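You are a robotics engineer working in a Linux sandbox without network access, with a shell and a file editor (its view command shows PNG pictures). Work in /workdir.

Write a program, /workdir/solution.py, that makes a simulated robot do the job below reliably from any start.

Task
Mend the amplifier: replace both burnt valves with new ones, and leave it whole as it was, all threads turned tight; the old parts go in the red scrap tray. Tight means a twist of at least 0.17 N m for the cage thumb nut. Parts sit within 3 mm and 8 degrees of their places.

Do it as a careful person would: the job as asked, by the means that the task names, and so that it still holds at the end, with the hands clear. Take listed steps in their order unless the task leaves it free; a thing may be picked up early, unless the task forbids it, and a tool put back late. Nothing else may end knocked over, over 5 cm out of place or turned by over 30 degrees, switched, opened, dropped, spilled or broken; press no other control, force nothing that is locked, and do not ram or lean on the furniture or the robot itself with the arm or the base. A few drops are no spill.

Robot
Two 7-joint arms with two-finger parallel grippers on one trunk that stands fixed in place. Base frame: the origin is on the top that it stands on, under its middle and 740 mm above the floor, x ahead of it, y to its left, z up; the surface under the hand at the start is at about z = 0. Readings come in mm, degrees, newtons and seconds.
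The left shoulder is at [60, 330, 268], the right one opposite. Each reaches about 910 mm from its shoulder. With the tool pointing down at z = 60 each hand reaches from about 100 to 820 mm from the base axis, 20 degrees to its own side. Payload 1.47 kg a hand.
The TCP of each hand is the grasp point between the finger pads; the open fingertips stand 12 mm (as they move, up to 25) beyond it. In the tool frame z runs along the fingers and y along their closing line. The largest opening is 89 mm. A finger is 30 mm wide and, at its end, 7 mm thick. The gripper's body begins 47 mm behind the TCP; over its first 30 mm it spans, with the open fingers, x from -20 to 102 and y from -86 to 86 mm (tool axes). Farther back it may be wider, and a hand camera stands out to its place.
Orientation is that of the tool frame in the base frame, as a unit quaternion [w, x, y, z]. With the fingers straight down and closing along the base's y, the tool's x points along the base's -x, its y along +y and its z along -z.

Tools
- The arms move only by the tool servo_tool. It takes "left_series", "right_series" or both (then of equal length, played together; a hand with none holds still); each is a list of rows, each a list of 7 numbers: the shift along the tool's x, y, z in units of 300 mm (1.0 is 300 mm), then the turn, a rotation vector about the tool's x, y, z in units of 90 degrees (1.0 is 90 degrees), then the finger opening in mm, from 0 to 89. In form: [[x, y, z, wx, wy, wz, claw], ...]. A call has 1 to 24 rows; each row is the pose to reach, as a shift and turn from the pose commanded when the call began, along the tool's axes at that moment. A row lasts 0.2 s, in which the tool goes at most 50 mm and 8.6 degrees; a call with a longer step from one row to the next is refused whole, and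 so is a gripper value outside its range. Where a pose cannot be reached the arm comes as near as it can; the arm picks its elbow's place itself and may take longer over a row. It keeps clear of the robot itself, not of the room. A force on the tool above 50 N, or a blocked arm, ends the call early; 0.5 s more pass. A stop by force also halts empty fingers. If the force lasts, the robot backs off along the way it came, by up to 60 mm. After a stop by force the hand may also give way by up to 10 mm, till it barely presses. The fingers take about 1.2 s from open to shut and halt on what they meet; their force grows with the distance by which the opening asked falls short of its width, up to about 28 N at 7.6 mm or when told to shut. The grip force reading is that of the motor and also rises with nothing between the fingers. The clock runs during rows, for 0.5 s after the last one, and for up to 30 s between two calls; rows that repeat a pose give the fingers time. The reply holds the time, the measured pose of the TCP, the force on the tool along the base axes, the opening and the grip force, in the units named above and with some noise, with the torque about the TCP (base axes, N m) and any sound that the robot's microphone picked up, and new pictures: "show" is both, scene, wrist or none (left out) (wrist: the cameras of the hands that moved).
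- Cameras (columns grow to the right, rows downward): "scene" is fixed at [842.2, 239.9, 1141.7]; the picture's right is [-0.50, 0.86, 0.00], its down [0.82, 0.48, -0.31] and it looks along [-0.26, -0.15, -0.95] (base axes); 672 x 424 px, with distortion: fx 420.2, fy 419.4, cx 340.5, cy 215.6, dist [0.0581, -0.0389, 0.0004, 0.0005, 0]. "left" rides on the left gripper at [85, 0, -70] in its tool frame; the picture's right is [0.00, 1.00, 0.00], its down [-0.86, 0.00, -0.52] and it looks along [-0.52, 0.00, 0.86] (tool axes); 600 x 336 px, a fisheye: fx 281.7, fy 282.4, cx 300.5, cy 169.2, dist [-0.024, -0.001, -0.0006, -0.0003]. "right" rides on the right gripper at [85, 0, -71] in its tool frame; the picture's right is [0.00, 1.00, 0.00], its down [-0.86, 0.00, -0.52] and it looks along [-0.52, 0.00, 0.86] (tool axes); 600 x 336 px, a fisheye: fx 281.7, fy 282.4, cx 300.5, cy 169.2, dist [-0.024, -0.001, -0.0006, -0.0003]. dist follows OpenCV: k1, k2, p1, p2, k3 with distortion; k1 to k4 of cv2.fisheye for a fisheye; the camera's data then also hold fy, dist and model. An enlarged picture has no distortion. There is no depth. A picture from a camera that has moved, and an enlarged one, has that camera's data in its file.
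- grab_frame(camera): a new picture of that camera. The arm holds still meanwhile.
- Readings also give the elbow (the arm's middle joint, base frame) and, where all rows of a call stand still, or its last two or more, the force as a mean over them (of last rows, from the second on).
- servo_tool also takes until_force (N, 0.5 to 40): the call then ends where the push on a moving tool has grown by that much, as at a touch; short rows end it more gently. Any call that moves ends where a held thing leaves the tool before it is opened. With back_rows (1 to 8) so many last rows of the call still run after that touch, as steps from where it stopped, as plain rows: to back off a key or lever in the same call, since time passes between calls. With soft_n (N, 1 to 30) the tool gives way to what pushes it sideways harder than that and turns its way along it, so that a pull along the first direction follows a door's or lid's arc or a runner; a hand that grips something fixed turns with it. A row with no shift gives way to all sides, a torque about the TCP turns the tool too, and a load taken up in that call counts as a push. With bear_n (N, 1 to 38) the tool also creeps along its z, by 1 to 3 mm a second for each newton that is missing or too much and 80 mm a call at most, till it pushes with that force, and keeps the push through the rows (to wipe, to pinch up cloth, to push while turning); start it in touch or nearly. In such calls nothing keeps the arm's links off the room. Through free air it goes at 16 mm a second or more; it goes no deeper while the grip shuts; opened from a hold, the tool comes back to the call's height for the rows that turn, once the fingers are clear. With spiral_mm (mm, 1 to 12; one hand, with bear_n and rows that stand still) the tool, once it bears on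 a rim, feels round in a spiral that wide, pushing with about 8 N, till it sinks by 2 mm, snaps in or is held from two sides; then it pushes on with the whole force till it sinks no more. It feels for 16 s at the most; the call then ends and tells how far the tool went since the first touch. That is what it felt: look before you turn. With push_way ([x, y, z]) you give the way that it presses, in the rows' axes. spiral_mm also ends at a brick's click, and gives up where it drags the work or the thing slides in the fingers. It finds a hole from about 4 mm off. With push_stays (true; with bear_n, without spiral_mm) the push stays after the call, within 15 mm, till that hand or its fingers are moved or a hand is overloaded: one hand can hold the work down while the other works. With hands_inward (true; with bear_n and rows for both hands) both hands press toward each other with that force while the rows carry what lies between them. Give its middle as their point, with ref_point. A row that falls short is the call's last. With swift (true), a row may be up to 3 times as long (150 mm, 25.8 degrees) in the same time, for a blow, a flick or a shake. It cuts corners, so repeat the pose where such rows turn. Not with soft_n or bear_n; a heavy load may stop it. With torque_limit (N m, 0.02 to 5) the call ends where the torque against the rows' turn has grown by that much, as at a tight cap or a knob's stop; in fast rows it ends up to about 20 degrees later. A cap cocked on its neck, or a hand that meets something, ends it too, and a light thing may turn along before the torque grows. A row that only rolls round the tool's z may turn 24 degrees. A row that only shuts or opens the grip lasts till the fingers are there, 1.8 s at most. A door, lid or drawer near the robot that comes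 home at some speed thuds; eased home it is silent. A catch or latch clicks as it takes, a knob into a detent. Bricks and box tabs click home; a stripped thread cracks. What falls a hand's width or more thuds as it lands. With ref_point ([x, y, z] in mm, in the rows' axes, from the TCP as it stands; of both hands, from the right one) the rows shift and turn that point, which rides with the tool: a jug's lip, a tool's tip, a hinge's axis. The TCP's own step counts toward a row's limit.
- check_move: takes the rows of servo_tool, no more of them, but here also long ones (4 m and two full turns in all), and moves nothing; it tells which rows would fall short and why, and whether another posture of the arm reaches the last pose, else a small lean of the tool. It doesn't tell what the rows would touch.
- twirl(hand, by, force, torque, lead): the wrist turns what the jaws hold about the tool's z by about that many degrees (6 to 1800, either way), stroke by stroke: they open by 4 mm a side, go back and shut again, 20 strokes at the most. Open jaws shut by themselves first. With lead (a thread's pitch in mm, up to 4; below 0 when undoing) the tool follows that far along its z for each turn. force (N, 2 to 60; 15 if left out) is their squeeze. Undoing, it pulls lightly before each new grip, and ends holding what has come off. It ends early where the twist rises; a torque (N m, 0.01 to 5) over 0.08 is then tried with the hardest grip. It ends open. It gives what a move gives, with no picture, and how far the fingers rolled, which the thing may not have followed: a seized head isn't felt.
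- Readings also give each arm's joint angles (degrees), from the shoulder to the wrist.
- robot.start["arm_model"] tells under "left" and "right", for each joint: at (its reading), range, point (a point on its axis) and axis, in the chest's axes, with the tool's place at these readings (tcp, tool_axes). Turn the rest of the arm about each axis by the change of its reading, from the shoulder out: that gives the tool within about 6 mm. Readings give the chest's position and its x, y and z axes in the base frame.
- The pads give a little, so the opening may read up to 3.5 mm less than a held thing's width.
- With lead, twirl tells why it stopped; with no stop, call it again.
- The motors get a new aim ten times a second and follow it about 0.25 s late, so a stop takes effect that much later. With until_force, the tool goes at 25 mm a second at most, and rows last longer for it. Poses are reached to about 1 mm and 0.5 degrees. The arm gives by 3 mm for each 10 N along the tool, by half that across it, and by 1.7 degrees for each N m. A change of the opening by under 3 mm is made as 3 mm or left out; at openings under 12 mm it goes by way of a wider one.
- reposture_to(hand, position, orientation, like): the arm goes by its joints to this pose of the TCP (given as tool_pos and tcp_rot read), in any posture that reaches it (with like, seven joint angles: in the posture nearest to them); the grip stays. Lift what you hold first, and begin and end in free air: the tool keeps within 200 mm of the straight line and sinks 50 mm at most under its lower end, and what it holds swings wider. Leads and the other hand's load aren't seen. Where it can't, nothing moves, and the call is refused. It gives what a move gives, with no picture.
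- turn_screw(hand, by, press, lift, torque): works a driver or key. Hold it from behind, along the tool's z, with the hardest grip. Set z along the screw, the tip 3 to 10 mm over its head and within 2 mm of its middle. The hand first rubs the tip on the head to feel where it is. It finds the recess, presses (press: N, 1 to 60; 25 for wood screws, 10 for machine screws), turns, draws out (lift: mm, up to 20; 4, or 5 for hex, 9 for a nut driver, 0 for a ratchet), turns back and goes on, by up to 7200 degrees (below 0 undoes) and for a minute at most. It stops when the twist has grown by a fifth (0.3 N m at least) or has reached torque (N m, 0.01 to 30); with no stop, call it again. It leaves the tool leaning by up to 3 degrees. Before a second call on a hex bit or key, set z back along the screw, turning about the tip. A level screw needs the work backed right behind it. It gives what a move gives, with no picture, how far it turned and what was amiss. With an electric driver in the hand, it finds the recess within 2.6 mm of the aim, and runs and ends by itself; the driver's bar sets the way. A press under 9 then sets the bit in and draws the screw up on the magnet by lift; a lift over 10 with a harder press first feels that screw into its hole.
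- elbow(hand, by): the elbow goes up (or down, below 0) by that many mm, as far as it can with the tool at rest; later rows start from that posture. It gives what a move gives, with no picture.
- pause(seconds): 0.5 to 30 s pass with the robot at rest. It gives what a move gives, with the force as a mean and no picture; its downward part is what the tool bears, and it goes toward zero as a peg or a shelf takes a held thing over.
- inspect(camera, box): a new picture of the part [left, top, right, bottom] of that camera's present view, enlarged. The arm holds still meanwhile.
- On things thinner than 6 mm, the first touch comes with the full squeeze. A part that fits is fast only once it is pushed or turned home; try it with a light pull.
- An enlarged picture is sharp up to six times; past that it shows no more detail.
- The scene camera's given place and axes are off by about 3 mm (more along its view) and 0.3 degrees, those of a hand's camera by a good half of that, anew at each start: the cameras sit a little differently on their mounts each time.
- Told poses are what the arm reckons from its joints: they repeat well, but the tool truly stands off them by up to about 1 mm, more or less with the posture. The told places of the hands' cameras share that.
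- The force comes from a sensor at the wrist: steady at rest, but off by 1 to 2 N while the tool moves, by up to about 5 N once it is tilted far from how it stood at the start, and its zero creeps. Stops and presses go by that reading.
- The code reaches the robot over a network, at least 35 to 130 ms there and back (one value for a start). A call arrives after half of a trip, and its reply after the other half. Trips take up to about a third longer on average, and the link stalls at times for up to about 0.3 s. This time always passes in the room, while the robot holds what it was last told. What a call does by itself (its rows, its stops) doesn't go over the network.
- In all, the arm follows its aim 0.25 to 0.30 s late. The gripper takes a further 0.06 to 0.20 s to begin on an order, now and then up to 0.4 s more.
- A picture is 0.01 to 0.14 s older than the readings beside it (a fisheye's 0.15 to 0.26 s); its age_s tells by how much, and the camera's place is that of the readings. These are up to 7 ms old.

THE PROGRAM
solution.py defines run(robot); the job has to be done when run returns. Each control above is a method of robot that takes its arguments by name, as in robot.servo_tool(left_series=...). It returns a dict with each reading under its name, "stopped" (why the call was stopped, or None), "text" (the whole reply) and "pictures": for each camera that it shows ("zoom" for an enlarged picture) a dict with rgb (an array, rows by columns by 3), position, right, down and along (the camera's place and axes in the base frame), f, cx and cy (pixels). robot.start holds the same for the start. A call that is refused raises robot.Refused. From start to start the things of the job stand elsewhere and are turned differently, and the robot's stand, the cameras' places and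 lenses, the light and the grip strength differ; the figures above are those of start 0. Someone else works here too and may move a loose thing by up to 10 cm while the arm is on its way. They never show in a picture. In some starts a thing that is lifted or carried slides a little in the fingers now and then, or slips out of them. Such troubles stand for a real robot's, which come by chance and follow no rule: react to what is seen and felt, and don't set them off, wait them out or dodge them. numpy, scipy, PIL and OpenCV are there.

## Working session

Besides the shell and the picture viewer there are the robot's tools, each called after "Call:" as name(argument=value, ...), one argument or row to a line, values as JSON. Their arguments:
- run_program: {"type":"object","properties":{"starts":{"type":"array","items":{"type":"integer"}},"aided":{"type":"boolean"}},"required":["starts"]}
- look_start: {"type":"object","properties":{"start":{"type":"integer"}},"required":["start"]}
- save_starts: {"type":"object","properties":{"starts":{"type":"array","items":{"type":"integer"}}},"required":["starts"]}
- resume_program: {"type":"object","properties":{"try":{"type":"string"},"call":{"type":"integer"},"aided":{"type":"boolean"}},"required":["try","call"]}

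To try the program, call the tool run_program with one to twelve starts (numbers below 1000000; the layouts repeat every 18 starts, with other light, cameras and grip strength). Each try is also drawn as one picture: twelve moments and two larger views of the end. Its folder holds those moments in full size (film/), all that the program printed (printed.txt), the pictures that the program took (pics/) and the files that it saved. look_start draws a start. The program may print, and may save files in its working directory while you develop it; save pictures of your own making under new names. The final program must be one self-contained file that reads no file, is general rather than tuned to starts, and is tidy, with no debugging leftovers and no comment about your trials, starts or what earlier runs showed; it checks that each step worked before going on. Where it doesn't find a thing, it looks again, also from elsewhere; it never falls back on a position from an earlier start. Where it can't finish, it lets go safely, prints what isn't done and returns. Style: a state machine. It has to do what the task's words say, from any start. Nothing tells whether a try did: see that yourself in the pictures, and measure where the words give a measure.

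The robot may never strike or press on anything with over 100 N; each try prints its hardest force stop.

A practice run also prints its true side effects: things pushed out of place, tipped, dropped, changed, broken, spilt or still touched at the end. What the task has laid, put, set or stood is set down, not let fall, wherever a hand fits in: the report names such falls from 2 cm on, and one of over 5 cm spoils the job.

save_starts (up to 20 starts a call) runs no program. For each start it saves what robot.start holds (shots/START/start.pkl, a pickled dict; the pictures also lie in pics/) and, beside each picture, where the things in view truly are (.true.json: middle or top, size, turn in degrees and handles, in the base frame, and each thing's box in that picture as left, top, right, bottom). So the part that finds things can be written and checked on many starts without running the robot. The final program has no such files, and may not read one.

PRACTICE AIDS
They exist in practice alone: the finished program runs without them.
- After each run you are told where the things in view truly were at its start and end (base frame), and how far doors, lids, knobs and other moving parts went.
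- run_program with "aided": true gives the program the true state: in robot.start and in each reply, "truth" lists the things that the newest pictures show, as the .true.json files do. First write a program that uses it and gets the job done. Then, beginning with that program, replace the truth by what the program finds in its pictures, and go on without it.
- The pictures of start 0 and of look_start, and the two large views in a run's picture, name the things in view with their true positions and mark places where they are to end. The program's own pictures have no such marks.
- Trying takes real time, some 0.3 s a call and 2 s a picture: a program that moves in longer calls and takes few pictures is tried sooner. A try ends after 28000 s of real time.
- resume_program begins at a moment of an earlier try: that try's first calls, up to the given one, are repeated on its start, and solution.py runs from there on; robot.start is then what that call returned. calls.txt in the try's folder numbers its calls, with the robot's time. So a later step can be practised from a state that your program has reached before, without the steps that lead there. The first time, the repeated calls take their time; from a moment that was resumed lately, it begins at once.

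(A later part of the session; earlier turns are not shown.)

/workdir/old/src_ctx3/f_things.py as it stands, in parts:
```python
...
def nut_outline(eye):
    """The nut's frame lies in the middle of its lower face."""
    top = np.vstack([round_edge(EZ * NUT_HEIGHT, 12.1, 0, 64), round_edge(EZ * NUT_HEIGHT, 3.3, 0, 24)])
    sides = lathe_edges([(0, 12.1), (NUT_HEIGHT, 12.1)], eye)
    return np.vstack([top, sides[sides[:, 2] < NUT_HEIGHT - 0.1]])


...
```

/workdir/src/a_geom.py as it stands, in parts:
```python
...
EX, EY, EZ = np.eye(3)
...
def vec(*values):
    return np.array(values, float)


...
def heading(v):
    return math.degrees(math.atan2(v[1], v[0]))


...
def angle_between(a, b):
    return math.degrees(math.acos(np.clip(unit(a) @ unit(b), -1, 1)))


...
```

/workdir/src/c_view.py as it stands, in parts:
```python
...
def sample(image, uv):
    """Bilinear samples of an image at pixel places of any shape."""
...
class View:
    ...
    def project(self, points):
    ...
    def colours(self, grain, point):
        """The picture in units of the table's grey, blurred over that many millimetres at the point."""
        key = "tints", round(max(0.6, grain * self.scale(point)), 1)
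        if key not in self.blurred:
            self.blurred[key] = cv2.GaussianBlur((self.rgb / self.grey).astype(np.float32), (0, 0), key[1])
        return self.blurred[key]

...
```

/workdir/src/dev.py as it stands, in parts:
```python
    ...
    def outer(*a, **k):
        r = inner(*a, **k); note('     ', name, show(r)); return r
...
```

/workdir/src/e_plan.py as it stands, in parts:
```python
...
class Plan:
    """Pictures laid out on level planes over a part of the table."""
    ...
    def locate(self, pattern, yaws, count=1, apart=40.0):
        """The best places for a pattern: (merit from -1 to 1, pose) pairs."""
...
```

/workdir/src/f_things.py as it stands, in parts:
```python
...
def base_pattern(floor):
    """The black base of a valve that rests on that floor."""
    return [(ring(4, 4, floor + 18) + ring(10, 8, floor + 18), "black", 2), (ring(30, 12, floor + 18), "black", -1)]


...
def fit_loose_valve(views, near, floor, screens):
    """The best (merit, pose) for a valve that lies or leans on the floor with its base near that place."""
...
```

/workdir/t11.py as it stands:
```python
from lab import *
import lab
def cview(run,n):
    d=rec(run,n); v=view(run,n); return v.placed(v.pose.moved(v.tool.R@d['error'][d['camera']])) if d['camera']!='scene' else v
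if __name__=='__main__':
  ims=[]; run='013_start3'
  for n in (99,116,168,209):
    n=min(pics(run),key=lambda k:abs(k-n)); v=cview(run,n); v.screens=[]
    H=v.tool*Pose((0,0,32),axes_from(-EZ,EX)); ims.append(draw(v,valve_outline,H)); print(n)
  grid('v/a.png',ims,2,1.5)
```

View /workdir/v/a.png

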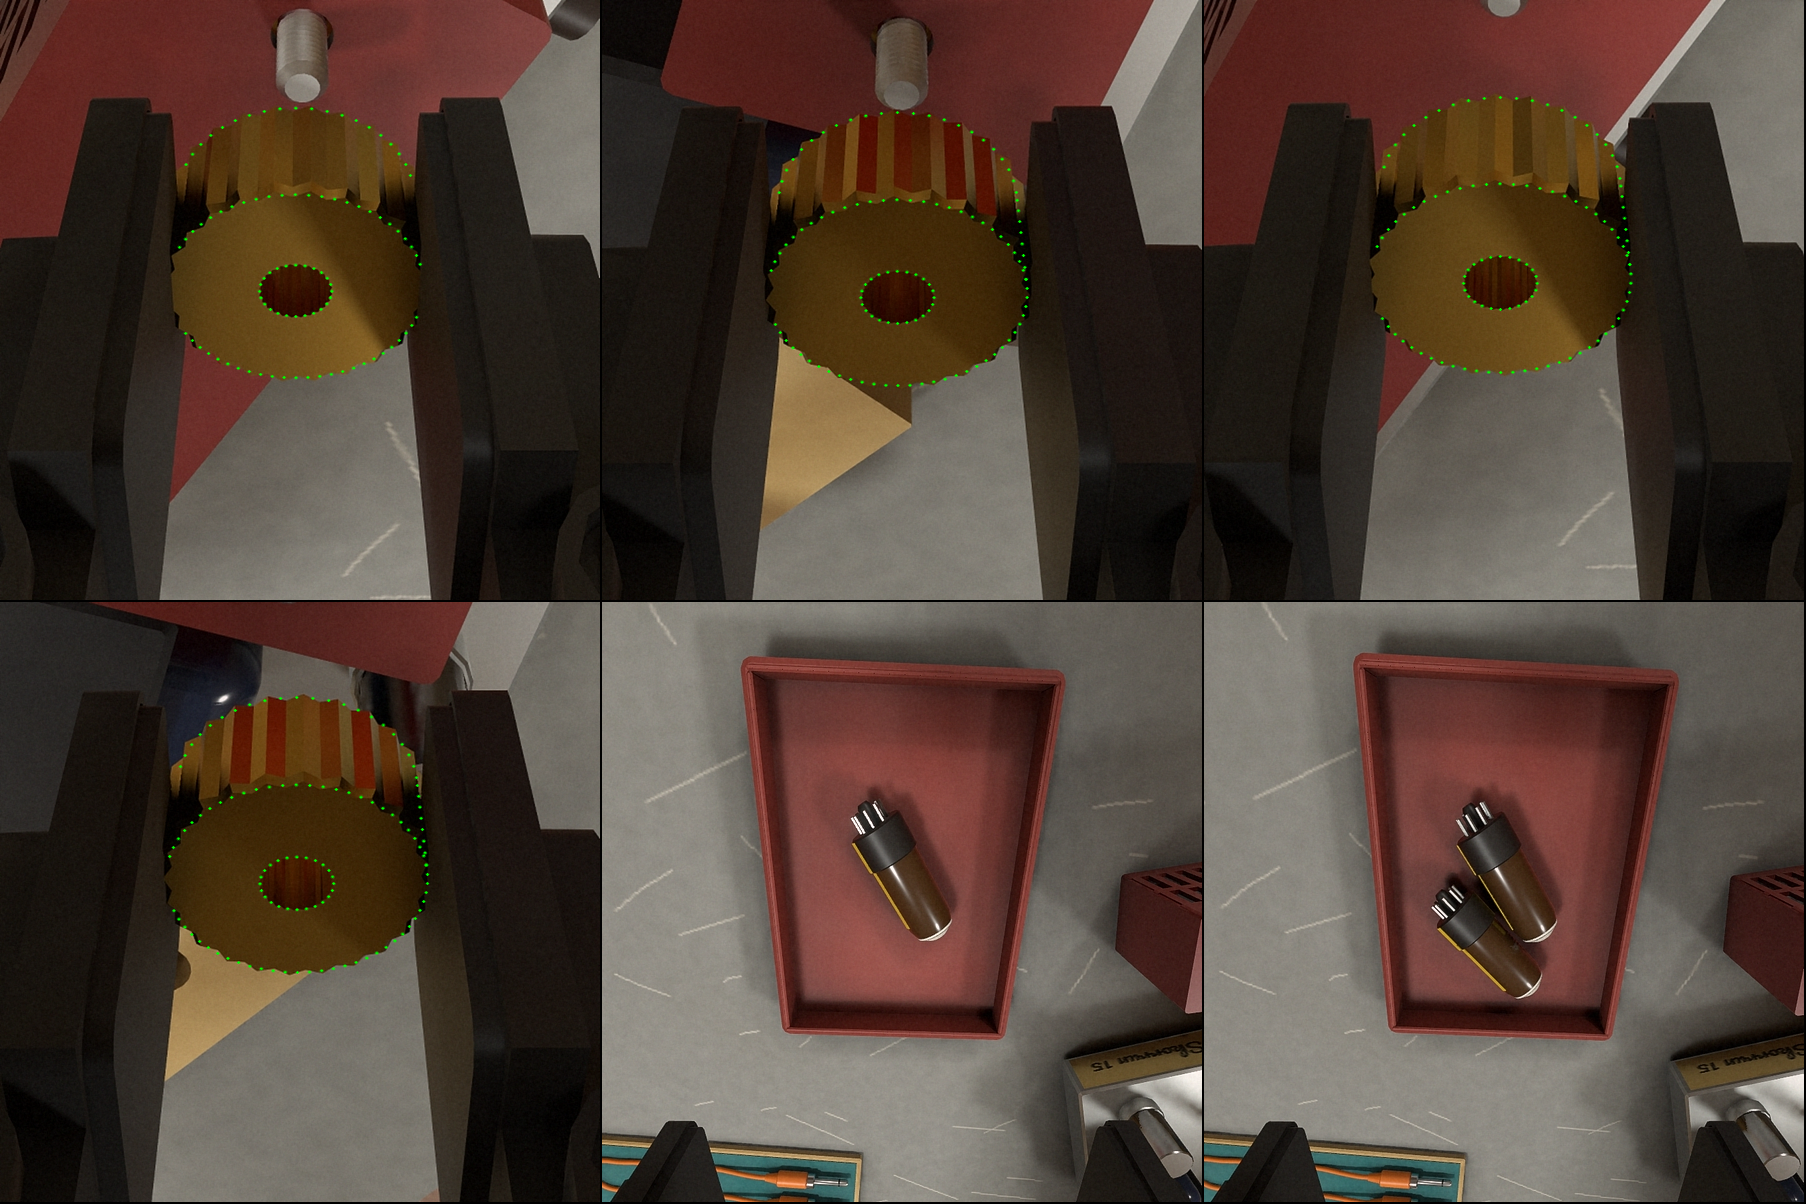

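```bash
cd /workdir; sed -i 's/round_edge(EZ \* NUT_HEIGHT, 12.1, 0, 64)/round_edge(EZ * NUT_HEIGHT, 11.7, 0, 64)/; s/lathe_edges(\[(0, 12.1), (NUT_HEIGHT, 12.1)\], eye)/lathe_edges([(0, 11.8), (NUT_HEIGHT, 11.8)], eye)/' src/f_things.py; grep -n "11\.[78]" src/f_things.py
cat > t13.py <<'E'
from t11 import *
run='013_start3'
for n,fl,c in ((108,3,None),(125,3,None),(148,0,(518,-187)),(150,0,(518,-187)),(180,0,(518,-187))):
    v=cview(run,n); c=np.array(c or (615,391))
    found=Plan([v],vec(*c,0),120 if fl else 50,3.0).locate(base_pattern(fl),[0],4,28)
    print(n,[(round(m,2),p.p[:2].round().tolist()) for m,p in found])
    for m,near in found:
        if m>.1:
            r=fit_loose_valve([v],near.p,fl,[]); p=r[0][1]
            col=sample(v.colours(1.5,p.p),v.project(p(np.outer((0,6,12,18,24),EZ))))+.03
            print('   ',round(r[0][0],2),p.p.round(),round(heading(p.R[:,2])),round(angle_between(p.R[:,2],EZ)),np.c_[col.mean(1),col[:,0]/col[:,1],col[:,2]/col[:,1]].round(2).tolist())
E
python3 t13.py
```

```text
90:    top = np.vstack([round_edge(EZ * NUT_HEIGHT, 11.7, 0, 64), round_edge(EZ * NUT_HEIGHT, 3.3, 0, 24)])
91:    sides = lathe_edges([(0, 11.8), (NUT_HEIGHT, 11.8)], eye)
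108 [(0.66, [642.0, 403.0]), (0.08, [735.0, 499.0]), (0.07, [720.0, 379.0]), (0.05, [495.0, 271.0])]
    1.06 [619. 390.  12.] -143 96 [[0.44999998807907104, 1.3300000429153442, 0.7599999904632568], [0.44999998807907104, 1.3300000429153442, 0.7599999904632568], [0.4399999976158142, 1.340000033378601, 0.7599999904632568], [0.44999998807907104, 1.3300000429153442, 0.7699999809265137], [0.49000000953674316, 1.2999999523162842, 0.8100000023841858]]
125 [(0.68, [591.0, 415.0]), (0.64, [636.0, 406.0]), (0.14, [735.0, 511.0]), (0.11, [681.0, 304.0])]
    0.9 [575. 399.  18.] -133 93 [[0.3700000047683716, 1.4299999475479126, 0.6800000071525574], [0.38999998569488525, 1.399999976158142, 0.699999988079071], [0.4099999964237213, 1.3600000143051147, 0.7200000286102295], [0.4399999976158142, 1.3300000429153442, 0.7799999713897705], [0.4699999988079071, 1.2799999713897705, 0.8299999833106995]]
    1.13 [618. 392.  16.] -144 94 [[0.49000000953674316, 1.2599999904632568, 0.8199999928474426], [0.4699999988079071, 1.2999999523162842, 0.8100000023841858], [0.44999998807907104, 1.309999942779541, 0.7900000214576721], [0.4399999976158142, 1.3300000429153442, 0.7799999713897705], [0.4399999976158142, 1.3200000524520874, 0.7799999713897705]]
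    0.12 [714. 483.  16.] -131 88 [[0.8100000023841858, 1.0, 0.9900000095367432], [0.6700000166893005, 1.2699999809265137, 0.9800000190734863], [0.4300000071525574, 2.0799999237060547, 0.9300000071525574], [0.23999999463558197, 2.299999952316284, 0.8799999952316284], [0.23000000417232513, 1.9800000190734863, 0.9300000071525574]]
    0.31 [690. 313.  28.] 72 68 [[0.5799999833106995, 1.0099999904632568, 1.0], [0.550000011920929, 1.100000023841858, 1.0], [0.4699999988079071, 1.9299999475479126, 0.9300000071525574], [0.20000000298023224, 2.5899999141693115, 0.8100000023841858], [0.18000000715255737, 2.2200000286102295, 0.9100000262260437]]
148 [(0.75, [542.0, -184.0]), (0.12, [497.0, -181.0]), (0.07, [557.0, -160.0]), (-0.29, [569.0, -193.0])]
    0.97 [ 519. -189.   14.] 176 95 [[0.550000011920929, 1.0, 1.0099999904632568], [0.6299999952316284, 0.9900000095367432, 1.0199999809265137], [0.8500000238418579, 1.0, 1.0299999713897705], [0.7900000214576721, 1.0, 1.0299999713897705], [0.5699999928474426, 0.9900000095367432, 1.0099999904632568]]
    0.49 [ 528. -183.   30.] -8 67 [[0.5699999928474426, 1.0, 1.0], [0.5299999713897705, 1.0, 1.0199999809265137], [0.49000000953674316, 1.0, 1.0199999809265137], [0.46000000834465027, 1.0199999809265137, 1.0199999809265137], [0.3199999928474426, 1.0199999809265137, 0.9700000286102295]]
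150 [(0.42, [545.0, -181.0]), (0.04, [503.0, -184.0]), (-0.05, [512.0, -136.0]), (-0.13, [536.0, -208.0])]
    1.0 [ 518. -186.   13.] 174 93 [[0.6000000238418579, 0.9900000095367432, 1.0099999904632568], [0.6100000143051147, 0.9900000095367432, 1.0199999809265137], [0.6000000238418579, 1.0, 1.0099999904632568], [0.6000000238418579, 1.0, 1.0099999904632568], [0.5899999737739563, 1.0, 1.0099999904632568]]
180 [(0.88, [542.0, -184.0]), (0.34, [569.0, -172.0]), (0.28, [485.0, -235.0]), (0.23, [497.0, -136.0])]
    1.15 [ 518. -187.   15.] 175 93 [[0.4699999988079071, 1.0099999904632568, 1.0099999904632568], [0.5400000214576721, 1.0, 1.0], [0.5400000214576721, 1.0, 1.0], [0.5400000214576721, 1.0099999904632568, 1.0], [0.550000011920929, 1.0199999809265137, 0.9900000095367432]]
    0.7 [ 536. -189.   18.] 175 87 [[0.23999999463558197, 1.059999942779541, 0.9599999785423279], [0.3400000035762787, 1.0199999809265137, 1.0], [0.4399999976158142, 1.0099999904632568, 1.0099999904632568], [0.5, 1.0099999904632568, 1.0099999904632568], [0.5400000214576721, 1.0, 1.0]]
    0.46 [ 477. -219.   12.] 63 88 [[1.1100000143051147, 0.9900000095367432, 1.0099999904632568], [1.090000033378601, 0.9900000095367432, 1.0099999904632568], [1.0700000524520874, 0.9900000095367432, 1.0099999904632568], [1.059999942779541, 0.9800000190734863, 1.0099999904632568], [0.7300000190734863, 1.059999942779541, 0.9100000262260437]]
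    0.36 [ 496. -160.   16.] -77 87 [[0.9900000095367432, 0.9800000190734863, 1.0099999904632568], [0.8700000047683716, 0.9800000190734863, 1.0099999904632568], [0.6800000071525574, 1.0499999523162842, 0.9399999976158142], [0.5799999833106995, 1.0099999904632568, 0.9700000286102295], [0.5299999713897705, 1.0099999904632568, 0.9900000095367432]]
```

```bash
cd /workdir; python3 t4.py 2>&1 | cut -c1-170
```

```text
Traceback (most recent call last):
  File "/workdir/t4.py", line 4, in <module>
    views,fb,e=prepared(run); d,V,T=start(run); B=fb.pose
               ~~~~~~~~^^^^^
  File "/workdir/t2.py", line 10, in prepared
    e=mount_error(views[1:3],block_outline,B,[4,4,0,0,0,2])
TypeError: mount_error() missing 1 required positional argument: 'height'
```

```bash
cd /workdir; cat t2.py | head -20; sed -i 's/mount_error(views\[1:3\],block_outline,B,\[4,4,0,0,0,2\])/mount_error(views[1:3],block_outline,B,[4,4,0,0,0,2],23)/' t2.py; python3 t4.py 2>&1 | cut -c1-170
```

```text
from lab import *
def billboard(v,pose,res=0.2):
    a=pose.R[:,2]; side=unit(np.cross(a,v.pose.p-pose.p))
    S,W=np.meshgrid(np.arange(-52,52,res),np.arange(-24,24,res))
    return sample(v.rgb,v.project(pose.p+S[...,None]*a+W[...,None]*side))
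def prepared(run):
    ns=pics(run); views=[view(run,n) for n in ns if rec(run,n)['camera']=='right']
    B=Plan(views[:1]+list(start(run)[1].values()),(580,-230),(200,250),5.0).locate(BLOCK_PATTERN,np.arange(0,180,4))[0][1]
    B=fit_outline(views[:1],block_outline,B,[6,6,0,0,0,5]).pose
    e=mount_error(views[1:3],block_outline,B,[4,4,0,0,0,2])
    if e is None: print(run,'no calibration',[round(fit_outline([v],block_outline,B,[4,4,0,0,0,2]).support,2) for v in views[1:3]]); e=np.zeros(3)
    views=[v.placed(v.pose.moved(v.tool.R@e)) for v in views]
    fb=fit_outline(views[1:],block_outline,B,[4,4,0,0,0,2])
    return views,fb,e
if __name__=='__main__':
  ims=[];dr=[]
  for run in RUNS:
    views,fb,e=prepared(run); print(run,'e',e.round(1),'block',fb.pose.p.round(1),round(fb.pose.yaw,1),round(fb.support,2))
    for t in tr(start(run)[2],'new valve'):
        if t['tilt']<80: continue
011_start22 cands [(0.6, 156), (0.38, 25), (0.3, 9), (0.2, 309), (0.19, 231), (0.18, 133)] [92, 0] 0.0s
     2 175.0 92 blob 0.7 11 fit 0.93 [0.78, 0.64] [-0.4 -0.1 -0. ] 95 92.7 2.6s
011_start30 cands [(0.59, 25), (0.5, 24), (0.44, 80), (0.43, 33), (0.36, 131), (0.19, 96)] [92, 92] 0.0s
     2 -99.0 92 blob 0.47 11 fit 0.81 [0.54, 0.53] [-0.2 -0.2 -1. ] 173 92.8 2.4s
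     2 91.0 92 blob 0.48 7 fit 0.83 [0.49, 0.48] [-0.1 -0.2  0.6] 179 94.0 2.3s
012_start49 cands [(0.41, 21), (0.23, 2), (0.22, 127), (0.21, 73), (0.19, 321), (0.14, 142)] [92, 36] 0.0s
     2 -3.0 92 blob 0.47 4 fit 0.79 [0.59, 0.56] [ 0.3 -0.6  0.1] 85 93.3 2.5s
     2 -40.0 36 blob 0.31 14 fit 0.72 [0.46, 0.43] [1.1 0.2 0. ] 85 35.0 2.3s
012_start52 cands [(0.7, 25), (0.51, 45), (0.49, 164), (0.39, 23), (0.16, 117), (0.16, 74)] [92, 92] 0.0s
     2 81.0 92 blob 0.27 1 fit 0.62 [0.49, 0.39] [-1.  -1.2 -1.5] 0 90.0 2.5s
     2 178.0 92 blob 0.66 9 fit 0.82 [0.6, 0.54] [-0.8 -2.  -0. ] 97 93.3 2.4s
012_start53 cands [(0.64, 26), (0.47, 33), (0.34, 126), (0.25, 163), (0.19, 60), (0.14, 91)] [92, 92] 0.0s
     2 -7.0 92 blob 0.75 6 fit 0.88 [0.7, 0.61] [-0.7  2.1  2.2] -88 95.3 2.5s
     1 -8.0 92 blob 0.7 3 fit 0.87 [0.7, 0.62] [-2.4  0.7 -2.7] -88 93.8 1.2s
012_start50 cands [(0.45, 30), (0.41, 27), (0.37, 190), (0.3, 166), (0.25, 202), (0.19, 194)] [92, 92] 0.0s
     2 -1.0 92 blob 0.48 13 fit 0.79 [0.63, 0.55] [ 0.1  1.3 -1.1] -80 93.0 2.3s
     2 -92.0 92 blob 0.37 2 fit 0.6 [0.47, 0.44] [-0.6  1.  -1.8] -172 93.0 2.4s
012_start46 cands [(0.68, 23), (0.66, 22), (0.2, 299), (0.19, 226), (0.17, 140), (0.14, 260)] [92, 92] 0.0s
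     2 -29.0 92 blob 0.69 5 fit 0.91 [0.53, 0.47] [ 0.2  1.4 -0.2] -109 92.7 2.4s
     2 -72.0 92 blob 0.64 4 fit 0.96 [0.64, 0.62] [1.3 0.9 0.3] -152 93.3 2.3s
012_start43 cands [(0.53, 23), (0.41, 20), (0.19, 201), (0.15, 280), (0.12, 201), (0.11, 191)] [92, 92] 0.0s
     2 -76.0 92 blob 0.61 4 fit 0.86 [0.47, 0.42] [-0.3 -0.8  0.1] -156 94.0 2.4s
     2 -50.0 92 blob 0.54 6 fit 0.8 [0.55, 0.5] [ 0.1 -2.   0.1] -141 94.2 2.4s
012_start38 cands [(0.64, 24), (0.43, 130), (0.3, 142), (0.19, 148), (0.18, 166), (0.16, 180)] [92, 0] 0.0s
     2 41.0 92 blob 0.51 11 fit 0.8 [0.49, 0.49] [-0.1  2.1 -0.9] -32 92.5 2.0s
012_start42 cands [(0.27, 10), (0.26, 172), (0.26, 234), (0.22, 126), (0.16, 132), (0.14, 114)] [0, 0] 0.0s
```

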